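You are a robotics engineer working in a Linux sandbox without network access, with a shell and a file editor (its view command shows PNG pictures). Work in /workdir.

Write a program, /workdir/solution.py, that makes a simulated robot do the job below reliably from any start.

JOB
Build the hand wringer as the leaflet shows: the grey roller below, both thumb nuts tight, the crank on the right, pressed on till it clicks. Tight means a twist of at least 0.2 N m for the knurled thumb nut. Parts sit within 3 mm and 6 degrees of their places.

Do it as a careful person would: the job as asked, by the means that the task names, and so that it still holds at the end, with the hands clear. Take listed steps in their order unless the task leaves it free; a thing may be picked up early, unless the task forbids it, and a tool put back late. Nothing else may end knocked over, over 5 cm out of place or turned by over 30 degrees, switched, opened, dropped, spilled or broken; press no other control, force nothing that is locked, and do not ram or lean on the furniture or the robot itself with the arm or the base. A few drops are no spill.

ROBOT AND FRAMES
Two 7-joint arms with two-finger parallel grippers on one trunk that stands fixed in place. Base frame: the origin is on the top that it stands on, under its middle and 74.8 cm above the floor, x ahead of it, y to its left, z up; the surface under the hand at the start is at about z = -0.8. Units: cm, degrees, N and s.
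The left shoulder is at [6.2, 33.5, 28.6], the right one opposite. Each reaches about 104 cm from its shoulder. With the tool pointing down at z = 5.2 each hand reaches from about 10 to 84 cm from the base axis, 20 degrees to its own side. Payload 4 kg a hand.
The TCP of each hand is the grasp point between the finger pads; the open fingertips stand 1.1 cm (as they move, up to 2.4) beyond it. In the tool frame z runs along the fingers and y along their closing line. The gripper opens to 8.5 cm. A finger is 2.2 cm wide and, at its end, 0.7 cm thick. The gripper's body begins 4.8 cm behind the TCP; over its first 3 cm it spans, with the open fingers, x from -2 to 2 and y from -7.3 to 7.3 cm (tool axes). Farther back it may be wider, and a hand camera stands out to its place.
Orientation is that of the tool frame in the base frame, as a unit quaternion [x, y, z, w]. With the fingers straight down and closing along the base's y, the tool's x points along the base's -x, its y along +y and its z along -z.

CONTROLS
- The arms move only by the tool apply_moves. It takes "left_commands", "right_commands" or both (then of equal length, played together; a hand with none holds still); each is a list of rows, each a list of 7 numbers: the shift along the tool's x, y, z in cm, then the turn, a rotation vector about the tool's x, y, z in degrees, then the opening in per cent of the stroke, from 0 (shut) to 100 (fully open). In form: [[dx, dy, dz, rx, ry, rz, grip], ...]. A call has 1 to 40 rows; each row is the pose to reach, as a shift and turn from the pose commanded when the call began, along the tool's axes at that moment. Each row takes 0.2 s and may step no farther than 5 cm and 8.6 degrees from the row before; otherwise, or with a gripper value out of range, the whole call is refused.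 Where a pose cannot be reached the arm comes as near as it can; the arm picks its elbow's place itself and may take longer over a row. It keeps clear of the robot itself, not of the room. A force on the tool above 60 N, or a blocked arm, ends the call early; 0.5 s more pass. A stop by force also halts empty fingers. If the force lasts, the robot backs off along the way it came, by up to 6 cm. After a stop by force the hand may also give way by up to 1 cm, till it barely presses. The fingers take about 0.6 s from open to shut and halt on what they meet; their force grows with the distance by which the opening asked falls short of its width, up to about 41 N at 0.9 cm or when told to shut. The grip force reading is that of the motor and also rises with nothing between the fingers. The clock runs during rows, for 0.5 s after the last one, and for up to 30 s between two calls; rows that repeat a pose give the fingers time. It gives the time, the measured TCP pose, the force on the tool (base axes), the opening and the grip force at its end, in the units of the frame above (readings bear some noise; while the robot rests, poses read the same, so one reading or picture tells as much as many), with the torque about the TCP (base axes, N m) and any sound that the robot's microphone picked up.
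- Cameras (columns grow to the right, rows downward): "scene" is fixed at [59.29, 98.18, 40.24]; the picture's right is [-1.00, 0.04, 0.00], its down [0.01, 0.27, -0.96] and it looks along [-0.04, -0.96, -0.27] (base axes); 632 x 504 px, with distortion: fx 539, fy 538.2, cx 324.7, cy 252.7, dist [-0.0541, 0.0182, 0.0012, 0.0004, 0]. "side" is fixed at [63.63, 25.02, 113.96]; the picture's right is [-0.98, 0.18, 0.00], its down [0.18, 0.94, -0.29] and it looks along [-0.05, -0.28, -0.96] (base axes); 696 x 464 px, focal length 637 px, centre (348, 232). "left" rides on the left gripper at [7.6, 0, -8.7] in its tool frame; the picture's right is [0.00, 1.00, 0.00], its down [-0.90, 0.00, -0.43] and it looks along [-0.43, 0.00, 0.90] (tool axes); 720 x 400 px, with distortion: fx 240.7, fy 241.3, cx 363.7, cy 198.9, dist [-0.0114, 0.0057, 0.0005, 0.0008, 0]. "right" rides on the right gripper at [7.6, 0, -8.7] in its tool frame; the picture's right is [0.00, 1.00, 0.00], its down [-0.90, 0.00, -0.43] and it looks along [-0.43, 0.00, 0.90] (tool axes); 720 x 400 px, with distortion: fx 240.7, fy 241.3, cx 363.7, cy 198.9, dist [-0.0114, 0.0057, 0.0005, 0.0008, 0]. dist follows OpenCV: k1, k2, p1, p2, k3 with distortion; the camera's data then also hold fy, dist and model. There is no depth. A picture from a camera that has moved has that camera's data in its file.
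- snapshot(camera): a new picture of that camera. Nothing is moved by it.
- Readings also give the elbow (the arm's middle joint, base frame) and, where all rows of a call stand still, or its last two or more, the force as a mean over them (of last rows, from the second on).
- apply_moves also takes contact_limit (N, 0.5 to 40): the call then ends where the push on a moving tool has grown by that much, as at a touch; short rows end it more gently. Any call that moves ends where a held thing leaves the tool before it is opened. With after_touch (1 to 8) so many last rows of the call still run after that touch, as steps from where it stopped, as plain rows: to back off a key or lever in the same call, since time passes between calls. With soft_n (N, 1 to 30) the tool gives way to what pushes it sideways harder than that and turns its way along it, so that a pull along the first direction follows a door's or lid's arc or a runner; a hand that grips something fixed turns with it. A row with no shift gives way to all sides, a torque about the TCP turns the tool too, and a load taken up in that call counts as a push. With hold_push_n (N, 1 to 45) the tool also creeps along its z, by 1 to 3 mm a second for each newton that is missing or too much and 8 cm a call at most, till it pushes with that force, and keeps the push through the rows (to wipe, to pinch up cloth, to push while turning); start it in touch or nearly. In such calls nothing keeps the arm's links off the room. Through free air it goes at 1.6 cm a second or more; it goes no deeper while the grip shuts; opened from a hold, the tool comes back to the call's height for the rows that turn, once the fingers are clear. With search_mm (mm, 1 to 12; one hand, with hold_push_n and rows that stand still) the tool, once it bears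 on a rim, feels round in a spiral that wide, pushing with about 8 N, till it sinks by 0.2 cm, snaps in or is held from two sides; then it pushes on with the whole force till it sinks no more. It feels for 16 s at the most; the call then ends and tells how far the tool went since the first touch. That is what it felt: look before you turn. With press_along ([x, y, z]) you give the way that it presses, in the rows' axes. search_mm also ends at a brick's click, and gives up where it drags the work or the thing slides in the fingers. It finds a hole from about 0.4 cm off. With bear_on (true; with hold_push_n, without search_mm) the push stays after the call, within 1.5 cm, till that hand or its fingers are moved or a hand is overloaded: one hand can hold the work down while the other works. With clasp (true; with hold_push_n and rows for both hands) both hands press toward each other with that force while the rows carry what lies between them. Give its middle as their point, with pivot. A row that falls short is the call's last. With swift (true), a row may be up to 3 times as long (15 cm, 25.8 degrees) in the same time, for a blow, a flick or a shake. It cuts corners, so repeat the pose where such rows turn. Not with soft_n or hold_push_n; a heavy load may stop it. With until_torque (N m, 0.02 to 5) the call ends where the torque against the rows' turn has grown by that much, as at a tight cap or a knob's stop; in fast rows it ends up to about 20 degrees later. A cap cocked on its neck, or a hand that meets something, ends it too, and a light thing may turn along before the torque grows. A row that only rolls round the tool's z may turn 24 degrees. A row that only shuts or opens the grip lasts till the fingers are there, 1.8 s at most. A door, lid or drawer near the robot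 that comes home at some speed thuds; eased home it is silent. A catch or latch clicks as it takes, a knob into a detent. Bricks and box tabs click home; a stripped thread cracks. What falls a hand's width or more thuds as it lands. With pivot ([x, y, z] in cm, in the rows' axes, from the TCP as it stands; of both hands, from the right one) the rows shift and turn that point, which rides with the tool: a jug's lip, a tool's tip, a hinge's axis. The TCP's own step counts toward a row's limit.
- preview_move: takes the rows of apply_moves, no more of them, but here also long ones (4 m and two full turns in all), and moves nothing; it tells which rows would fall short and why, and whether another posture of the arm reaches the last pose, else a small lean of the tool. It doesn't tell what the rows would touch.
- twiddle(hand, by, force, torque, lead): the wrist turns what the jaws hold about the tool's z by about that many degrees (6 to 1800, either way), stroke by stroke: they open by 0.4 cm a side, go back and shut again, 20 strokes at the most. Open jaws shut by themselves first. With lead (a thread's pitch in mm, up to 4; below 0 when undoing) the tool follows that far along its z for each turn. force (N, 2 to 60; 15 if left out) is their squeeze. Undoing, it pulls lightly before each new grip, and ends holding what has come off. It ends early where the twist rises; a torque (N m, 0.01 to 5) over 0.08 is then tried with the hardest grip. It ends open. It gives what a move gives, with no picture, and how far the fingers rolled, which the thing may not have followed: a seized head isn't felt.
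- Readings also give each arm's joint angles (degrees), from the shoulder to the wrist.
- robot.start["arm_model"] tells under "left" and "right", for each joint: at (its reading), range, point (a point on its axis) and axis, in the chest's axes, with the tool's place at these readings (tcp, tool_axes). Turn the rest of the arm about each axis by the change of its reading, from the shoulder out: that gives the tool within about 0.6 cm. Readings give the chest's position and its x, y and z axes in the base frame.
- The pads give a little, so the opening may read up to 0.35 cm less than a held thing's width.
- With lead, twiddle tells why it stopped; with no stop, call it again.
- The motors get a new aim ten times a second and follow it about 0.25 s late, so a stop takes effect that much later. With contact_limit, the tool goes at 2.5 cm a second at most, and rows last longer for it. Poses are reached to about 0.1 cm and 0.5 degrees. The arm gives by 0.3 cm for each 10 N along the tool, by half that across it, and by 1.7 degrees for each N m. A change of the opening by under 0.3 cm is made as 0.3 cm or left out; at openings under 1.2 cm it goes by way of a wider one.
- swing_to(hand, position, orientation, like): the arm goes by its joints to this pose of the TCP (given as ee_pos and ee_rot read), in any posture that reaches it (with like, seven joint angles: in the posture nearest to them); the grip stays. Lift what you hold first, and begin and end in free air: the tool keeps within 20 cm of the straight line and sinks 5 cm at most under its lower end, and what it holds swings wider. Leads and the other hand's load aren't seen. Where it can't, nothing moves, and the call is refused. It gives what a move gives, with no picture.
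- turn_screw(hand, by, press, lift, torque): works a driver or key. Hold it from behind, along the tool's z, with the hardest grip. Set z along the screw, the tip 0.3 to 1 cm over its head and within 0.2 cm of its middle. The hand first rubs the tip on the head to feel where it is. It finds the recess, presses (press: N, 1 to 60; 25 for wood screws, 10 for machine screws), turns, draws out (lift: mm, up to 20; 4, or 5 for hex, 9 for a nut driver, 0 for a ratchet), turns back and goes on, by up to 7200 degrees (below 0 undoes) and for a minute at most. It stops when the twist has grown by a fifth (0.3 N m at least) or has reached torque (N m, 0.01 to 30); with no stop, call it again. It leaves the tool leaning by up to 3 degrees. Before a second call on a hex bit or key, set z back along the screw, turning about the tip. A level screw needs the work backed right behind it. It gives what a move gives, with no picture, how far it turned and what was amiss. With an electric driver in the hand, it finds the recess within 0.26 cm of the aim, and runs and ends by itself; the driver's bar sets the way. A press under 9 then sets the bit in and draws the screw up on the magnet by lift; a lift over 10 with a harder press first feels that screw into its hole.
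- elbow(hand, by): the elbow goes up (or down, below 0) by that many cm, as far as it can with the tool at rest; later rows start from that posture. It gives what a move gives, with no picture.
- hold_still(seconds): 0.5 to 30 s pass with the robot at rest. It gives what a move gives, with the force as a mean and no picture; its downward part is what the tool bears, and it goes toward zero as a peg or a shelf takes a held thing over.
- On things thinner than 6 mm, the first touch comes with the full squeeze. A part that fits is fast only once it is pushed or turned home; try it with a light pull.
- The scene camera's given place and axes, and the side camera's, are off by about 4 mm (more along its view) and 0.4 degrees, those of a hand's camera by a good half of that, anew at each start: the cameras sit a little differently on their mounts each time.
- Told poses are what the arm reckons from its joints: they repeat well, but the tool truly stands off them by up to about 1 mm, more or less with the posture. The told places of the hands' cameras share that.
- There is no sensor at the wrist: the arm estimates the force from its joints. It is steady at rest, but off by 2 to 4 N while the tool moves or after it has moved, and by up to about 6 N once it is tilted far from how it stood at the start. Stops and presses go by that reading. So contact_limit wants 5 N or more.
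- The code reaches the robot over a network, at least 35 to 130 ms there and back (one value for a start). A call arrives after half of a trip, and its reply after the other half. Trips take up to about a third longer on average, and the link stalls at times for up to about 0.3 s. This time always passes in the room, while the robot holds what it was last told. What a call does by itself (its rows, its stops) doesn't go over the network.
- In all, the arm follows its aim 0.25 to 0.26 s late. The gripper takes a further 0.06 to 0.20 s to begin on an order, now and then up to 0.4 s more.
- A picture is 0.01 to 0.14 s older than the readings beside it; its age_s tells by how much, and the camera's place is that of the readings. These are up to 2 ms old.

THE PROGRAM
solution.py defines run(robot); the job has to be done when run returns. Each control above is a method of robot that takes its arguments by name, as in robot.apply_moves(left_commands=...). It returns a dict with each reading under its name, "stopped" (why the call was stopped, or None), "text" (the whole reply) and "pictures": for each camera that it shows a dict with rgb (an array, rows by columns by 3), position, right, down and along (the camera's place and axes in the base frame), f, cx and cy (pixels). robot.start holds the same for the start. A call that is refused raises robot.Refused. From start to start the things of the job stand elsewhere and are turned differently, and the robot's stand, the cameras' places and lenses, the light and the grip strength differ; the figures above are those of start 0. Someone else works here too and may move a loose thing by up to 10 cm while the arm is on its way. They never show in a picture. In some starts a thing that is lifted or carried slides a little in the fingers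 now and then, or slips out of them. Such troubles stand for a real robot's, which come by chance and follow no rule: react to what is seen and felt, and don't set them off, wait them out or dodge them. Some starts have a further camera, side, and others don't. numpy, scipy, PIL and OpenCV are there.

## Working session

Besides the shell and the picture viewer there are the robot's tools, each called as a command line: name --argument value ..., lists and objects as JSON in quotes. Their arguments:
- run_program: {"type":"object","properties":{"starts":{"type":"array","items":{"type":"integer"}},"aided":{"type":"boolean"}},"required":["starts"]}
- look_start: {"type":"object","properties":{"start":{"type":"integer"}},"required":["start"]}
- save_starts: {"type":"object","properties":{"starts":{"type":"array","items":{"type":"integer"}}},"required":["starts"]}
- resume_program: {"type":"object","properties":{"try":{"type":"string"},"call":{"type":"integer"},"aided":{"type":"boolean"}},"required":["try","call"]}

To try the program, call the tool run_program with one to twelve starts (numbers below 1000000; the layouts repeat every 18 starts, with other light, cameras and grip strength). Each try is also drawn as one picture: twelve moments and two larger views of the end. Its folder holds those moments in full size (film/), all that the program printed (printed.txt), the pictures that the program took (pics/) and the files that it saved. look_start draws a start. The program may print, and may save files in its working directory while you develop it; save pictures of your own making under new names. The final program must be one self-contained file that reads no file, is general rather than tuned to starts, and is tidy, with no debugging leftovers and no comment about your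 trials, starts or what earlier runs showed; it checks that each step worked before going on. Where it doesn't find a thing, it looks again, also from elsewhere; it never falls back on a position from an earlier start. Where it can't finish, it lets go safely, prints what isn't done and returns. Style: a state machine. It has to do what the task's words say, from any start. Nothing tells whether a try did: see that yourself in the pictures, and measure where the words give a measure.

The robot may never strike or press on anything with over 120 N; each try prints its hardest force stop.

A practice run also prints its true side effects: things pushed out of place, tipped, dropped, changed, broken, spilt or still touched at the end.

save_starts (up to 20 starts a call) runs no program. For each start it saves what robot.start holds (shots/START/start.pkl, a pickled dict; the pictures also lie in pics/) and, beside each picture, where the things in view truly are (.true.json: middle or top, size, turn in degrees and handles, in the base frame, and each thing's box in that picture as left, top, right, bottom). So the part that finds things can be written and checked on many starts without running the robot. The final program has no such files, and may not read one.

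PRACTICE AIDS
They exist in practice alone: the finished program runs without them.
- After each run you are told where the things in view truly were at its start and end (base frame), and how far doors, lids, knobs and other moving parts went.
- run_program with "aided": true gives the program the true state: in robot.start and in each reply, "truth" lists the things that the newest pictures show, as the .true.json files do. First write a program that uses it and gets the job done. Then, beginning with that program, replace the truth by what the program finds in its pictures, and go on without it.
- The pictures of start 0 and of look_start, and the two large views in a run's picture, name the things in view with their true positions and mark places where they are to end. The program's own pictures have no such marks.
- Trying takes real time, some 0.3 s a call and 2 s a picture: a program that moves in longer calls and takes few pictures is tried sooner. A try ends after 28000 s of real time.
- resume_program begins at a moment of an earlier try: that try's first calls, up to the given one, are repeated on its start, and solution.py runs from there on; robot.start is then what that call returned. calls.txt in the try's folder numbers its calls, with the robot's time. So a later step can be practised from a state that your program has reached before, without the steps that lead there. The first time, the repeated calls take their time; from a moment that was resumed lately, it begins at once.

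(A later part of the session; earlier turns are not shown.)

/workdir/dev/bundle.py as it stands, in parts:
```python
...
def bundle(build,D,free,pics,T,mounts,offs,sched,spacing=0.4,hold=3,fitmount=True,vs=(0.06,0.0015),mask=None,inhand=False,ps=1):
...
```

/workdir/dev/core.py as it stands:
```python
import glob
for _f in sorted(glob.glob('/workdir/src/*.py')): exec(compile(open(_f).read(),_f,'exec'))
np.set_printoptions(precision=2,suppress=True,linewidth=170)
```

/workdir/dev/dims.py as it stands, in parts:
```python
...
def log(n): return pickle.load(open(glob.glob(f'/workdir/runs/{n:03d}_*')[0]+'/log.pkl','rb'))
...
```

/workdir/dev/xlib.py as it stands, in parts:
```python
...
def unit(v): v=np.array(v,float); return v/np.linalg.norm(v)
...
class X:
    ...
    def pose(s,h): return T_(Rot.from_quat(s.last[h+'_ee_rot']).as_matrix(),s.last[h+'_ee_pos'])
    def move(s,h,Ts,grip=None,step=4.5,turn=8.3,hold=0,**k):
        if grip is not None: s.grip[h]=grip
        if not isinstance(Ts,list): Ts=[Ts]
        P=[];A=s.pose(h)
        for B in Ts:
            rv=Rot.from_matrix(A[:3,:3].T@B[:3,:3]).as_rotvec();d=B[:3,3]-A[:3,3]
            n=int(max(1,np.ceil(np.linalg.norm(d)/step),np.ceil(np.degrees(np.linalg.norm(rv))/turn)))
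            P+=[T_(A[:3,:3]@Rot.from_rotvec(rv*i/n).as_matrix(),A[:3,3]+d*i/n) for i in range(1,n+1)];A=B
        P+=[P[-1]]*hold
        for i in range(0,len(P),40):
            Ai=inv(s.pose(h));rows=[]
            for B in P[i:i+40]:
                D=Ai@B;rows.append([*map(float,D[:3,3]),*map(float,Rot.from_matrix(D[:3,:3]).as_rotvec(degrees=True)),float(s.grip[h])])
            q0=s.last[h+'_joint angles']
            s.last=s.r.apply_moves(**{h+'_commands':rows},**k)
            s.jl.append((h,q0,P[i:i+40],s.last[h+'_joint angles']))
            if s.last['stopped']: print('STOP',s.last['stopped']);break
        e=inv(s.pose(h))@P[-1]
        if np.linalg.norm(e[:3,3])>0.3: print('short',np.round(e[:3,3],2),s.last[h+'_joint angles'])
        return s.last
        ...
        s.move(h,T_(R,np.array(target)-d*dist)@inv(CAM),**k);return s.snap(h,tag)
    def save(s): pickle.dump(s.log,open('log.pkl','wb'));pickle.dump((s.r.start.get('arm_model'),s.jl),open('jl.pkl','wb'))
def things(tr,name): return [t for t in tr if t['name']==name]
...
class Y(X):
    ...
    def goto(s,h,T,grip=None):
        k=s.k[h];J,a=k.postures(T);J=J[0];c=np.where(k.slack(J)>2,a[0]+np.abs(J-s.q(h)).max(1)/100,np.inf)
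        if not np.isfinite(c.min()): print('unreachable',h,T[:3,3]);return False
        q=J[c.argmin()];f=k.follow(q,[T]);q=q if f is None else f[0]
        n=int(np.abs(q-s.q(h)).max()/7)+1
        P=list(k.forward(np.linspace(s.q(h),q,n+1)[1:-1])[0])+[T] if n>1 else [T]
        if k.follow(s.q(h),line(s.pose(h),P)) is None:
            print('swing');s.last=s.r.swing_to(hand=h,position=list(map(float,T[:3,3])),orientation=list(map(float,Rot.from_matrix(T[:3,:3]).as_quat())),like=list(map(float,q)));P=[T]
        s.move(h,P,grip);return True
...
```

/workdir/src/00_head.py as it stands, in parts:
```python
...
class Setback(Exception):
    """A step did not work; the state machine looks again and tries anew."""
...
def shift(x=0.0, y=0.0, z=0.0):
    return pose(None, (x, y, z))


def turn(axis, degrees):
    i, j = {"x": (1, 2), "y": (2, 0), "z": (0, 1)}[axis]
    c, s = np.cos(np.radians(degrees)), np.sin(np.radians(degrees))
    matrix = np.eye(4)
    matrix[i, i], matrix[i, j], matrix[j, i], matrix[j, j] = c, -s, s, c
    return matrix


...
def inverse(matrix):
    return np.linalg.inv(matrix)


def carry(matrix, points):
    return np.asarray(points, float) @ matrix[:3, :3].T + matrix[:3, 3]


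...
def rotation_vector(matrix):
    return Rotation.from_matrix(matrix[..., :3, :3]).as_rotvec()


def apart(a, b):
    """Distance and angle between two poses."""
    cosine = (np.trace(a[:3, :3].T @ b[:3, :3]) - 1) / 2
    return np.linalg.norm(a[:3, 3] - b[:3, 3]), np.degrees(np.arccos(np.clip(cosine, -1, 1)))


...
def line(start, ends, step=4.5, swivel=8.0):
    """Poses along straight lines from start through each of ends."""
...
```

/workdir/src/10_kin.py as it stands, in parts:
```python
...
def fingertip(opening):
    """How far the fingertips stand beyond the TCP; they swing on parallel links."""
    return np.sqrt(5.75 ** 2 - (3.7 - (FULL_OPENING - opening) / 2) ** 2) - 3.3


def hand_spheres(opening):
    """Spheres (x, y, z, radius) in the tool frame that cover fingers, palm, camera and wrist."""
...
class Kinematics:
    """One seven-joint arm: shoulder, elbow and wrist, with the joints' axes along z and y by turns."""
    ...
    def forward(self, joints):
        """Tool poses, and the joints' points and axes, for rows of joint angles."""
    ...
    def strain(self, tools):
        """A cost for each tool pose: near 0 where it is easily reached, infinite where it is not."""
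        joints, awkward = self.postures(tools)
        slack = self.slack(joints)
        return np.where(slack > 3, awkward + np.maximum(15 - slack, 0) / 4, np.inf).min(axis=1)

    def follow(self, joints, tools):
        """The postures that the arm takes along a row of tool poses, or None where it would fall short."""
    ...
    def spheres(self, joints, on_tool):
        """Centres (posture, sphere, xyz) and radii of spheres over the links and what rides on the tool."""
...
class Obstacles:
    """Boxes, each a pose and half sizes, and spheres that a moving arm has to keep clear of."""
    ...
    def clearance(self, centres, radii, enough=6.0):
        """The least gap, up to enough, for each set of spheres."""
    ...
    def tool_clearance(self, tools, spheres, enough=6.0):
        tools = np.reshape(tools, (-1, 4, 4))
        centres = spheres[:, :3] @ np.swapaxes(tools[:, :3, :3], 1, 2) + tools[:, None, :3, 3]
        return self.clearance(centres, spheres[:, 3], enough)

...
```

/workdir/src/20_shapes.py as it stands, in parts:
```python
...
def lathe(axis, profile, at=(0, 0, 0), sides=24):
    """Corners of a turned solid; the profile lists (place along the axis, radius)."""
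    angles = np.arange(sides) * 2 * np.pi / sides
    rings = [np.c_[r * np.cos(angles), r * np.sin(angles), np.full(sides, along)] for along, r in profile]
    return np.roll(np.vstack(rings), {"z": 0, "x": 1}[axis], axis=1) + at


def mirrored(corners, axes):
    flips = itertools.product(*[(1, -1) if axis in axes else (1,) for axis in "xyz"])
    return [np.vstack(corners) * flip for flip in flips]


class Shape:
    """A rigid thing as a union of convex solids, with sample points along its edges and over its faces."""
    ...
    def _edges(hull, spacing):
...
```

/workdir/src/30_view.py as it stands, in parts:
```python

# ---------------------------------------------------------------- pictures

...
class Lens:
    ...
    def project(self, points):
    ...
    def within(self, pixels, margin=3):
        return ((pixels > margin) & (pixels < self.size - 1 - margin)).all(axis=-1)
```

View /workdir/v/a.png

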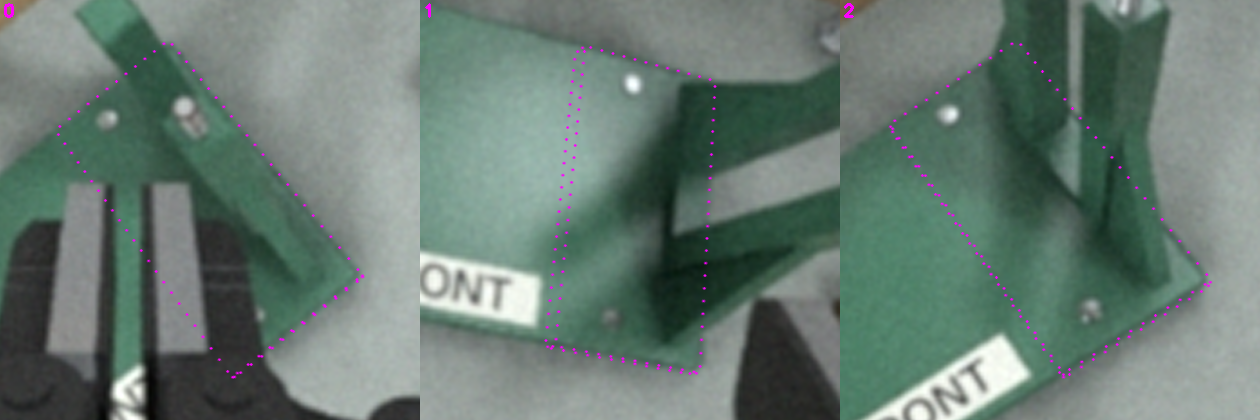

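```bash
cd /workdir
cat > src/25_parts.py <<'E'

# ---------------------------------------------------------------- the wringer

POST_X, STUD_Y, POST_TOP, STUD_TOP = 9.5, 1.95, 13.9, 15.6
BOARD_HALF, BOARD_THICKNESS = np.array([37.0, 16.0]), 0.9
FRAME_ON_BOARD = shift(0, 4, 0)
UP = np.array([0, 0, 1.0])


def roller_shape(paint, right_end):
    return Shape({paint: [lathe("x", [(-7.8, 1.8), (-7.6, 2), (7.6, 2), (7.8, 1.8)], sides=32)],
                  "steel": [lathe("x", [(-8.2, 0.9), (8.2, 0.9)], sides=16),
                            lathe("x", [(-10.72, 0.6), (right_end, 0.6)], sides=16)]}, spacing=0.4)


SHAPES = {
    "board": Shape({"board": [box(*BOARD_HALF, (-BOARD_THICKNESS, 0))]}, spacing=1.5),
    "leaflet": Shape({"white": [np.vstack([box(21.1, (-9.5, -9.3), (0,)), box(21.1, (5.5, 5.7), (26.4,))])]},
                     spacing=1.2),
    "frame": Shape({"green": [box(11, 6, (0.15, 0.93))]
                    + mirrored([box((8.8, 10.2), (1.26, 2.65), (0.9, POST_TOP))], "xy")
                    + mirrored([box((8.8, 10.2), 1.3, (0.9, 2.2))], "x")
                    + mirrored([box((9.14, 9.86), (2.6, 5.5), (0.9,)), box((9.14, 9.86), (2.6,), (9.4,))], "xy"),
                    "steel": [lathe("z", [(POST_TOP - 0.02, 0.28), (STUD_TOP, 0.28)], (s * POST_X, -s * STUD_Y, 0), 12)
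                              for s in (-1, 1)]}, spacing=0.35),
    "liner": Shape({"white": mirrored([box((0.75, 1.15), (0.63, 1.7), (0.35, 7.85)), box((0.86, 1.15), (0.63, 1.7), (0,)),
                                       box((0.75, 1.05), (0.7, 1.7), (8.2,))], "xy")
                    + mirrored([box(0.8, (0.63, 1.2), (0.35, 7.85)), box(0.8, (0.7, 1.2), (8.2,)),
                                box(0.9, (0.63, 1.08), (0,))], "y")
                    + [box(1.15, 0.65, (0, 1.2))]}, spacing=0.3),
    "block": Shape({"gold": [box(0.69, 0.58, (0, 1.9)), box(0.77, 1.2, (1.87, 3.08)),
                             lathe("z", [(3.0, 0.475), (4.85, 0.475), (5, 0.41)], sides=16)]
                    + mirrored([box((0.75, 1.15), 1.7, (2.12, 2.83)), box((0.86, 1.15), 1.7, (1.87,)),
                                box((0.75, 1.05), 1.7, (3.08,))], "x")}, spacing=0.18),
    "spring": Shape({"coil": [lathe("z", [(0.05, 0.86), (2.15, 0.86)], sides=32)]}, spacing=0.15,
                    holes=[(lathe("z", [(z, 0.58)]), way * UP) for z, way in ((0.05, -1), (2.15, 1))]),
    "nut": Shape({"gold": [lathe("z", [(0.5, 1.26), (1.68, 1.26)], sides=48), lathe("z", [(0, 0.7), (0.52, 0.7)])]},
                 holes=[(lathe("z", [(1.68, 0.33)], sides=16), UP), (lathe("z", [(0, 0.38)], sides=16), -UP)],
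                 spacing=0.16),
    "bar": Shape({"green": [box(8.42, 1.0, (0, 0.78)), box(5.2, 0.79, (0.76, 2.32))]
                  + mirrored([box((8.4, 10.6), 2.8, (0, 0.78))], "x")}, spacing=0.3,
                 holes=[(lathe("z", [(z, 0.35)], (s * POST_X, -s * STUD_Y, 0)), way * UP)
                        for s in (-1, 1) for z, way in ((0, -1), (0.78, 1))]),
    "grey roller": roller_shape("slate", 10.72),
    "yellow roller": roller_shape("gold", 12.75),
    "crank": Shape({"red": [lathe("x", [(0, 1.2), (2.28, 1.2)], sides=32),
                            np.vstack([box((0, 0.8), 0.8, (-0.5,)), lathe("x", [(0, 0.8), (0.8, 0.8)], (0, 0, -5.6), 12)])],
                    "wood": [lathe("x", [(0.78, 0.6), (4.0, 0.88), (5.75, 0.78)], (0, 0, -5.6), 16)]},
                   holes=[(lathe("x", [(0, 0.63)]), np.array([-1.0, 0, 0]))], spacing=0.2),
    "holder": Shape({"wood": mirrored([box(1.3, (0.6, 1.45), (0, 2.1))], "y")}),
}

E
python3 - <<'E'
s=open('/workdir/src/30_view.py').read()
s+='''
def ramp(values, low, high):
    return np.clip((values - low) / (high - low), 0, 1)


def finger_solids(opening):
    """Convex solids in the tool frame that cover what a hand's camera sees of its own gripper."""
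    half, tip = opening / 2, fingertip(opening)
    solids = ([box(1.1, (half, half + 0.7), (tip - 3.8, tip - 0.3)), box(0.8, (half, half + 0.7), (tip,))],
              [box(0.85, (half + 0.5, half + 1.35), (tip - 4.5, tip - 0.6))],
              [box(1.35, (half, half + 1.7), (tip - 6, tip - 3.8)), box(1.35, (half + 3.3,), (tip - 6, tip - 4.5))],
              [box(1.95, (half - 0.1, half + 1.4), (tip - 5.2,)), box(1.95, (0.5, 2.2), (-8,))],
              [box(1.3, (half + 1.5, half + 3.3), (tip - 5,)), box(1.3, (4.5, 7.4), (-8,))])
    return [s for solid in solids for s in mirrored(solid, "y")] + [box(3.2, 3.0, (-8, -6.9))]


class View(Lens):
    """A picture with its colour classes, its edges, and the pixels that the robot itself does not cover."""

    BINS = 8

    def __init__(self, camera, picture, correction, gains):
        super().__init__(picture, correction)
        self.camera = camera
        self.raw = picture["rgb"]
        self.clear = np.ones(self.raw.shape[:2], np.uint8)
        self.tool = self.opening = None
        self.balance(gains)

    def balance(self, gains):
        self.image = cv2.GaussianBlur(np.float32(self.raw) * np.float32(gains), (0, 0), 0.7)
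        self._paints, self._edges = {}, {}

    def mask_gripper(self, tool, opening):
        self.tool, self.opening = tool, opening
        for solid in finger_solids(opening):
            outline = cv2.convexHull(np.int32(self.project(carry(tool, solid)).round()))
            cv2.fillConvexPoly(self.clear, outline, 0)
            cv2.polylines(self.clear, [outline], True, 0, 4)

    def mask_spheres(self, centres, radii):
        depths = carry(inverse(self.pose), centres)[:, 2]
        for pixel, depth, radius in zip(self.project(centres), depths, radii):
            if depth > radius:
                cv2.circle(self.clear, np.int32(pixel).tolist(), int(self.focal[0] * radius / depth) + 2, 0, -1)

    def shows(self, pixels):
        return self.within(pixels) & (self.look_up(self.clear, pixels) > 0)

    def look_up(self, chart, pixels, *more):
        columns, rows = (np.clip((pixels[..., i] + 0.5).astype(np.int32), 0, self.size[i] - 1) for i in (0, 1))
        return chart[(rows, columns, *more)]

    def paint(self, name):
        """For each pixel, how much it looks like that material, from 0 to 1."""
        if name not in self._paints:
            self._paints[name] = np.float32(self._classify(name))
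        return self._paints[name]

    def _classify(self, name):
        return 0

    def edges(self, slack):
        """Edge strength from 0 to 1 for each of BINS directions, spread over slack pixels."""
        if slack not in self._edges:
            dx, dy = (cv2.Sobel(self.image, -1, *order, scale=1 / 8) for order in ((1, 0), (0, 1)))
            xx, xy, yy = (cv2.GaussianBlur(cv2.transform(a * b, np.ones((1, 3))), (0, 0), 0.7)
                          for a, b in ((dx, dx), (dx, dy), (dy, dy)))
            layers = []
            for angle in np.arange(self.BINS) * 2 * np.pi / self.BINS:
                along = np.sqrt(np.maximum(float(np.cos(angle)) * (xx - yy) + float(2 * np.sin(angle)) * xy, 0))
                strength = along / (along + 5) * along ** 2 / (xx + yy + 3)
                layers.append(cv2.GaussianBlur(strength, (0, 0), slack) if slack else strength)
            self._edges[slack] = np.stack(layers, axis=-1).astype(np.float16)
        return self._edges[slack]

'''
open('/workdir/src/30_view.py','w').write(s)
E
cat > src/50_arms.py <<'E'

# ---------------------------------------------------------------- moving the arms

DOWN = turn("y", 180)


def other(hand):
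    return HANDS[1 - HANDS.index(hand)]


class Arms:
    """The robot's two arms and its cameras: readings, straight moves and planned travel."""

    MARGIN = 1.5

    def __init__(self, robot):
        self.robot, self.reading = robot, robot.start
        chest = pose(np.array(robot.start["chest axes"]).T, robot.start["chest position"])
        self.kinematics = {hand: Kinematics(robot.start["arm_model"][hand], chest) for hand in HANDS}
        self.asked = {hand: FULL_OPENING for hand in HANDS}
        self.corrections = {camera: np.eye(4) for camera in (*HANDS, "scene", "side")}
        self.gains = {camera: np.ones(3) for camera in self.corrections}
        self.random = np.random.default_rng(0)

    def tool(self, hand):
        return pose(Rotation.from_quat(self.reading[f"{hand}_ee_rot"]).as_matrix(), self.reading[f"{hand}_ee_pos"])

    def joints(self, hand):
        return np.array(self.reading[f"{hand}_joint angles"])

    def opening(self, hand):
        return self.reading[f"{hand}_opening"]

    def force(self, hand):
        return np.array(self.reading[f"{hand}_force"])

    def body(self, hand):
        """A few large spheres (x, y, z, radius) over an arm as it stands."""
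        coarse = np.array([(0, -3.5, -2, 4.5), (0, 3.5, -2, 4.5), (0, 0, -8, 7.5), (5, 0, -13, 7), (0, 0, -23, 5.5)])
        (centres,), radii = self.kinematics[hand].spheres(self.joints(hand), coarse)
        return np.c_[centres, radii]

    def view(self, camera, picture=None):
        picture = picture or self.robot.snapshot(camera=camera)["pictures"][camera]
        view = View(camera, picture, self.corrections[camera], self.gains[camera])
        for hand in HANDS:
            if hand == camera:
                view.mask_gripper(self.tool(hand), self.opening(hand))
            else:
                (centres,), radii = self.kinematics[hand].spheres(self.joints(hand), hand_spheres(self.opening(hand)))
                view.mask_spheres(centres, radii)
        return view

    def call(self, control, **arguments):
        """Runs one of the robot's controls; returns why it stopped early, if it did."""
        try:
            self.reading = getattr(self.robot, control)(**arguments)
        except self.robot.Refused as refusal:
            raise Setback(f"{control} was refused: {refusal}") from refusal
        return self.reading["stopped"]

    def play(self, hand, tools, opening=None, **options):
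        """Plays one row for each tool pose; returns why that stopped early, if it did."""
        if opening is not None:
            self.asked[hand] = float(np.clip(opening, 0, FULL_OPENING))
        for first in range(0, len(tools), 40):
            steps = inverse(tools[first - 1] if first else self.tool(hand)) @ np.array(tools[first:first + 40])
            rows = np.c_[steps[:, :3, 3], np.degrees(rotation_vector(steps)),
                         np.full(len(steps), 100 * self.asked[hand] / FULL_OPENING)]
            stopped = self.call("apply_moves", **{f"{hand}_commands": rows.round(4).tolist()}, **options)
            if stopped:
                return stopped
        return None

    def move(self, hand, *ends, step=4.5, **options):
        return self.play(hand, line(self.tool(hand), ends, step), **options)

    def set_fingers(self, hand, opening):
        return self.play(hand, [self.tool(hand)], opening)

    def travel(self, hand, goal, obstacles, on_tool, then=(), opening=None):
        """Takes the tool to the goal round the obstacles, in a posture that can go on through the poses of then."""
        tools, postures = self._route(hand, goal, obstacles, on_tool, line(goal, then, 2.0))
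        if tools is None:
            if opening is not None:
                self.set_fingers(hand, opening)
            for joints, tool in zip(postures, self.kinematics[hand].forward(postures)[0]):
                if self.call("swing_to", hand=hand, position=tool[:3, 3].tolist(), like=joints.tolist(),
                             orientation=Rotation.from_matrix(tool[:3, :3]).as_quat().tolist()):
                    raise Setback(f"the {hand} arm was stopped: {self.reading['stopped']}")
            tools = line(self.tool(hand), [goal])
        stopped = self.play(hand, tools, opening)
        distance, angle = apart(self.tool(hand), goal)
        if stopped or distance > 0.8 or angle > 3:
            raise Setback(f"the {hand} arm fell short by {distance:.1f} cm: {stopped or 'out of reach'}")

    def _route(self, hand, goal, obstacles, on_tool, then):
        """Tool poses to play as rows or, where rows would end in a poor posture, postures to swing through."""
        kinematics, start = self.kinematics[hand], self.joints(hand)
        (ends,), (awkward,) = kinematics.postures(goal)
        slack = kinematics.slack(ends)
        costs = awkward + np.abs(ends - start).max(axis=1) / 120 + np.maximum(15 - slack, 0) / 4
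        swing = None
        for index in [i for i in np.argsort(costs) if slack[i] > 0][:6]:
            onward = kinematics.follow(ends[index], [goal, *then])
            if onward is None or obstacles.clearance(*kinematics.spheres(onward, on_tool[:0])).min() < 0.5:
                continue
            for corners in self._detours(kinematics, start, onward[0]):
                path = np.vstack([np.linspace(a, b, int(np.abs(b - a).max()) + 2) for a, b in zip(corners, corners[1:])])
                if not self._is_clear(kinematics, path, obstacles, on_tool):
                    continue
                tools = self._rows(self.tool(hand), kinematics.forward(path)[0], goal)
                taken = kinematics.follow(start, tools + then)
                if taken is not None and obstacles.clearance(*kinematics.spheres(taken, on_tool[:0])).min() > 0.5:
                    return tools, None
                swing = corners[1:] if swing is None else swing
                break
        if swing is None:
            raise Setback(f"there is no clear way for the {hand} arm")
        return None, np.array(swing)

    def _detours(self, kinematics, start, end):
        """Rows of postures from start to end: straight, then over ever greater heights, then by random ways."""
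        yield [start, end]
        for height in (14, 21, 28, 35, 42):
            raised = [self._raised(kinematics, joints, height) for joints in (start, end)]
            yield [start, *raised, end]
        for _ in range(60):
            height = self.random.uniform(15, 40)
            raised = [self._raised(kinematics, joints, height) for joints in (start, end)]
            middle = np.mean(raised, axis=0) + self.random.normal(0, [25, 20, 15, 20, 15, 20, 40])
            if kinematics.slack(middle) > 5:
                yield [start, raised[0], middle, raised[1], end]

    @staticmethod
    def _raised(kinematics, joints, height):
        """The posture with the tool lifted to a height, drawn in toward the shoulder as far as that needs."""
        tool = kinematics.forward(joints)[0][0]
        lift = height - tool[2, 3]
        inward = unit((kinematics.shoulder - tool[:3, 3]) * [1, 1, 0])
        for pull in (0, 0.25, 0.5, 1.0) if lift > 0 else ():
            taken = kinematics.follow(joints, line(tool, [shift(*(lift * (UP + pull * inward))) @ tool], 8))
            if taken is not None and kinematics.slack(taken[-1]) > 3:
                return taken[-1]
        return joints

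    def _is_clear(self, kinematics, path, obstacles, on_tool):
        """The margin may shrink toward the ends of the path, where the hand is meant to be near things."""
        centres, radii = kinematics.spheres(path, on_tool)
        gaps = obstacles.clearance(centres, radii, self.MARGIN + 0.2)
        wanted = [gaps[end] - 0.15 + 0.15 * np.linalg.norm(centres[:, 0] - centres[end, 0], axis=1) for end in (0, -1)]
        return (gaps >= np.minimum(np.minimum(*wanted), self.MARGIN)).all()

    @staticmethod
    def _rows(start, tools, goal):
        """Thins a dense path out to the longest steps that a row allows."""
        kept = [start]
        for tool, following in zip(tools, [*tools[1:], goal]):
            distance, angle = apart(kept[-1], following)
            if distance > 4.8 or angle > 8.4:
                kept.append(tool)
        return line(start, [*kept[1:], goal], 4.9, 8.5)

E
cat > dev/survey_test.py <<'E'
import sys; sys.path.insert(0,'/workdir/dev')
from core import *
import pickle,time
def run(robot):
    A=Arms(robot);tr=robot.start['truth'];g=lambda n:[t for t in tr if t['name']==n][0]
    t=g('wringer board');B=shift(*t['centre'][:2],t['foot_top_z'][0]+.9)@turn('z',t['yaw']);t=g('hand wringer leaflet')
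    boxes=[(B@shift(0,4,8),(11,6,8)),(B,(50,25,9)),(shift(*t['centre'])@turn('z',t['yaw']),(21,8,13.3)),(shift(0,0,50),(5,4,50))]
    grid=carry(B,[(x,y,1) for x in range(-50,45,4) for y in range(-20,24,4)]);need=np.ones(len(grid));log=[]
    for hand in HANDS:
        k=A.kinematics[hand];v=A.view(hand,robot.start['pictures'][hand]);C=inverse(v.tool)@v.pose
        cand=np.array([B@shift(x,y,z)@turn('z',yaw)@DOWN@turn('y',tilt) for x in range(-40,41,10) for y in (-14,-4,6) for z in (19,26) for yaw in range(0,360,45) for tilt in (0,18)])
        st=k.strain(cand);O=Obstacles(boxes,A.body(other(hand)) if hand=='right' else ());ok=(st<1.5);ok[ok]&=O.tool_clearance(cand[ok],hand_spheres(8.5))>2;cand=cand[ok];st=st[ok]
        gain=[]
        for T in cand:
            P=carry(v.tool@inverse(T),grid);gain.append(v.shows(v.project(P))*np.minimum(1,(32/np.linalg.norm(P-v.pose[:3,3],axis=1))**2))
        gain=np.array(gain);J=k.postures(cand)[0][:,0]
        if hand=='left':
            o=other(hand);A.travel(o,shift(30,-44,34)@turn('z',-110)@DOWN,Obstacles(boxes,A.body(hand)),hand_spheres(8.5));O=Obstacles(boxes,A.body(o))
        for n in range(4):
            i=((gain@need)/need.sum()-0.02*st-np.abs(J-A.joints(hand)).max(1)/2500).argmax();t0=time.time()
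            try: A.travel(hand,cand[i],O,hand_spheres(8.5))
            except Setback as e: print(e)
            need*=1-0.6*gain[i];st[np.linalg.norm(cand[:,:3,3]-cand[i,:3,3],axis=1)<12]+=10
            r=robot.snapshot(camera=hand);log.append((hand,r['pictures'][hand],{a:b for a,b in A.reading.items() if a!='pictures'},r['truth']))
        if hand=='left': A.travel(hand,shift(30,44,34)@turn('z',110)@DOWN,O,hand_spheres(8.5))
    pickle.dump((robot.start,log),open('survey.pkl','wb'))
E
cp dev/survey_test.py solution.py
```

```text
(no output)
```

run_program --starts '[6,12]' --aided true

```text
start 6: the program ran to its end; ended at 30 s after 19 calls; force stops 0; side effects: none; picture: runs/008_start6/film.png
truly, at the start (base frame, cm): bearing liner middle [77.9, -27.0, 0.9], turned 41.0 degrees; pressure block middle [49.0, 9.2, 2.6], turned 50.0 degrees; wringer spring middle [24.2, 9.1, 1.2], turned 144.0 degrees; bearing liner middle [82.1, -22.0, 0.9], turned 48.0 degrees; pressure block middle [20.5, 21.8, 2.6], turned -122.0 degrees; wringer spring middle [24.8, 3.5, 1.2], turned 153.0 degrees; grey roller middle [69.5, -5.6, 2.1], turned 52.0 degrees; yellow roller middle [33.0, 22.5, 2.1], turned 52.0 degrees; top bar middle [62.3, -30.5, 1.3], turned 16.0 degrees; knurled thumb nut middle [59.8, 12.0, 0.4], turned -37.0 degrees; knurled thumb nut middle [48.2, 15.6, 0.9], turned 172.0 degrees; wringer crank middle [15.8, 16.0, 1.2], turned 69.0 degrees; wringer frame middle [42.6, -1.9, 7.9], turned 142.0 degrees; hand wringer leaflet middle [25.1, -23.5, 12.5], turned 144.0 degrees; wringer board middle [45.1, 1.2, 0.7], turned 142.0 degrees
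truly, at the end (base frame, cm): bearing liner middle [77.9, -27.0, 0.9], turned 41.0 degrees; pressure block middle [49.0, 9.2, 2.6], turned 50.0 degrees; wringer spring middle [24.2, 9.1, 1.2], turned 144.0 degrees; bearing liner middle [82.1, -22.0, 0.9], turned 48.0 degrees; pressure block middle [20.5, 21.8, 2.6], turned -122.0 degrees; wringer spring middle [24.8, 3.5, 1.2], turned 153.0 degrees; grey roller middle [69.5, -5.6, 2.1], turned 52.0 degrees; yellow roller middle [33.0, 22.5, 2.1], turned 52.0 degrees; top bar middle [62.3, -30.5, 1.3], turned 16.0 degrees; knurled thumb nut middle [59.8, 12.0, 0.4], turned -37.0 degrees; knurled thumb nut middle [48.2, 15.6, 0.9], turned 172.0 degrees; wringer crank middle [15.8, 16.0, 1.2], turned 69.0 degrees; wringer board middle [45.1, 1.2, 0.7], turned 142.0 degrees; wringer frame middle [42.6, -1.9, 7.9], turned 142.0 degrees
swing_to was refused: it found no way there; nothing moved

start 12: the program ran to its end; ended at 34 s after 19 calls; force stops 0; side effects: none; picture: runs/008_start12/film.png
truly, at the start (base frame, cm): bearing liner middle [90.9, 21.9, 1.0], turned 2.0 degrees; pressure block middle [64.3, 41.3, 1.6], turned -16.0 degrees; wringer spring middle [33.3, 22.2, 1.9], turned 89.0 degrees; bearing liner middle [75.4, 24.8, 4.9], turned 3.0 degrees; pressure block middle [18.4, 10.8, 3.3], turned -104.0 degrees; wringer spring middle [32.4, 17.4, 1.9], turned -143.0 degrees; grey roller middle [72.8, 32.2, 2.8], turned 89.0 degrees; yellow roller middle [26.7, 32.6, 2.8], turned 89.0 degrees; top bar middle [78.9, 14.4, 2.0], turned 7.0 degrees; knurled thumb nut middle [52.0, 34.2, 1.6], turned -80.0 degrees; knurled thumb nut middle [43.9, 32.0, 1.6], turned -152.0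 degrees; wringer crank middle [18.3, 23.7, 1.9], turned 115.0 degrees; hand wringer leaflet middle [54.6, -8.5, 13.1], turned -170.0 degrees; wringer frame middle [49.1, 19.0, 8.6], turned 179.0 degrees; wringer board middle [49.2, 23.0, 1.4], turned 179.0 degrees
truly, at the end (base frame, cm): bearing liner middle [90.9, 21.9, 1.0], turned 2.0 degrees; pressure block middle [64.3, 41.3, 1.6], turned -16.0 degrees; wringer spring middle [33.3, 22.2, 1.9], turned 89.0 degrees; bearing liner middle [75.4, 24.8, 4.9], turned 3.0 degrees; pressure block middle [18.4, 10.8, 3.3], turned -104.0 degrees; wringer spring middle [32.4, 17.4, 1.9], turned -143.0 degrees; grey roller middle [72.8, 32.2, 2.8], turned 89.0 degrees; yellow roller middle [26.7, 32.6, 2.8], turned 89.0 degrees; top bar middle [78.9, 14.4, 2.0], turned 7.0 degrees; knurled thumb nut middle [52.0, 34.2, 1.6], turned -80.0 degrees; knurled thumb nut middle [43.9, 32.0, 1.6], turned -152.0 degrees; wringer crank middle [18.3, 23.7, 1.9], turned 115.0 degrees; wringer frame middle [49.1, 19.0, 8.6], turned 179.0 degrees; wringer board middle [49.2, 23.0, 1.4], turned 179.0 degrees; hand wringer leaflet middle [54.6, -8.5, 13.1], turned -170.0 degrees
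```

```bash
cd /workdir; cat runs/008_start6/calls.txt | tr '\n' ';'; ls -l --time-style=full-iso runs/008_*/{solution.py,survey.pkl}
```

```text
1 3.4 s apply_moves;2 5.4 s apply_moves;3 5.4 s snapshot;4 6.8 s apply_moves;5 6.8 s snapshot;6 8.6 s apply_moves;7 8.6 s snapshot;8 12.8 s apply_moves;9 12.8 s snapshot;10 17.4 s apply_moves;11 21.6 s apply_moves;12 21.6 s snapshot;13 27.0 s apply_moves;14 27.1 s snapshot;15 29.0 s apply_moves;16 29.1 s snapshot;17 30.1 s swing_to;18 30.1 s snapshot;-rw-r--r-- 1 agent agent     2070 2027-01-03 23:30:49.106623324 +0000 runs/008_start12/solution.py
-rw-r--r-- 1 agent agent 10627692 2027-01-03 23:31:20.529925921 +0000 runs/008_start12/survey.pkl
-rw-r--r-- 1 agent agent     2070 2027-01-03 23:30:49.293559013 +0000 runs/008_start6/solution.py
-rw-r--r-- 1 agent agent 10623923 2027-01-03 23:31:17.173925798 +0000 runs/008_start6/survey.pkl
```

```bash
cd /workdir && ls -la . src dev && wc -l src/*.py dev/*.py
```

```text
.:
total 48
drwxr-xr-x  9 agent agent 4096 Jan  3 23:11 .
drwxr-xr-x 22 root  root  4096 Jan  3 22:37 ..
drwxr-xr-x  3 agent agent 4096 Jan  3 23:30 dev
drwxr-xr-x  2 agent agent 4096 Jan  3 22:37 pics
drwxr-xr-x 10 agent agent 4096 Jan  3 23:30 runs
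drwxr-xr-x 26 agent agent 4096 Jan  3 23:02 shots
-rw-r--r--  1 agent agent 2070 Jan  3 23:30 solution.py
drwxr-xr-x  2 agent agent 4096 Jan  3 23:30 src
drwxr-xr-x  3 agent agent 4096 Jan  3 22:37 start0
-rw-r--r--  1 agent agent 1033 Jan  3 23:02 tab.py
drwxr-xr-x  2 agent agent 4096 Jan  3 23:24 v

dev:
total 68
drwxr-xr-x 3 agent agent 4096 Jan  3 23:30 .
drwxr-xr-x 9 agent agent 4096 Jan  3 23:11 ..
drwxr-xr-x 2 agent agent 4096 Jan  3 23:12 __pycache__
-rw-r--r-- 1 agent agent 3626 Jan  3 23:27 bundle.py
-rw-r--r-- 1 agent agent 1998 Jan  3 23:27 cal10.pkl
-rw-r--r-- 1 agent agent 1998 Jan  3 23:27 cal2.pkl
-rw-r--r-- 1 agent agent  164 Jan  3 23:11 core.py
-rw-r--r-- 1 agent agent 2106 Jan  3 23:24 d1.py
-rw-r--r-- 1 agent agent 2502 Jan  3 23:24 d2.py
-rw-r--r-- 1 agent agent 3083 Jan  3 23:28 d3.py
-rw-r--r-- 1 agent agent 5227 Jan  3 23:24 dims.py
-rw-r--r-- 1 agent agent 1116 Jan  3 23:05 k0.py
-rw-r--r-- 1 agent agent  980 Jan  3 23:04 mont.py
-rw-r--r-- 1 agent agent 2070 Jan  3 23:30 survey_test.py
-rw-r--r-- 1 agent agent 4701 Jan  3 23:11 xlib.py

src:
total 56
drwxr-xr-x 2 agent agent 4096 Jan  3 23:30 .
drwxr-xr-x 9 agent agent 4096 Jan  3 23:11 ..
-rw-r--r-- 1 agent agent 2626 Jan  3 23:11 00_head.py
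-rw-r--r-- 1 agent agent 8991 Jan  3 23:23 10_kin.py
-rw-r--r-- 1 agent agent 5235 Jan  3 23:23 20_shapes.py
-rw-r--r-- 1 agent agent 3520 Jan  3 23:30 25_parts.py
-rw-r--r-- 1 agent agent 5471 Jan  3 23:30 30_view.py
-rw-r--r-- 1 agent agent 8408 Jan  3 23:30 50_arms.py
   89 src/00_head.py
  156 src/10_kin.py
   92 src/20_shapes.py
   52 src/25_parts.py
  112 src/30_view.py
  163 src/50_arms.py
   45 dev/bundle.py
    3 dev/core.py
   20 dev/d1.py
   25 dev/d2.py
   39 dev/d3.py
   77 dev/dims.py
   24 dev/k0.py
   15 dev/mont.py
   26 dev/survey_test.py
   70 dev/xlib.py
 1008 total
```

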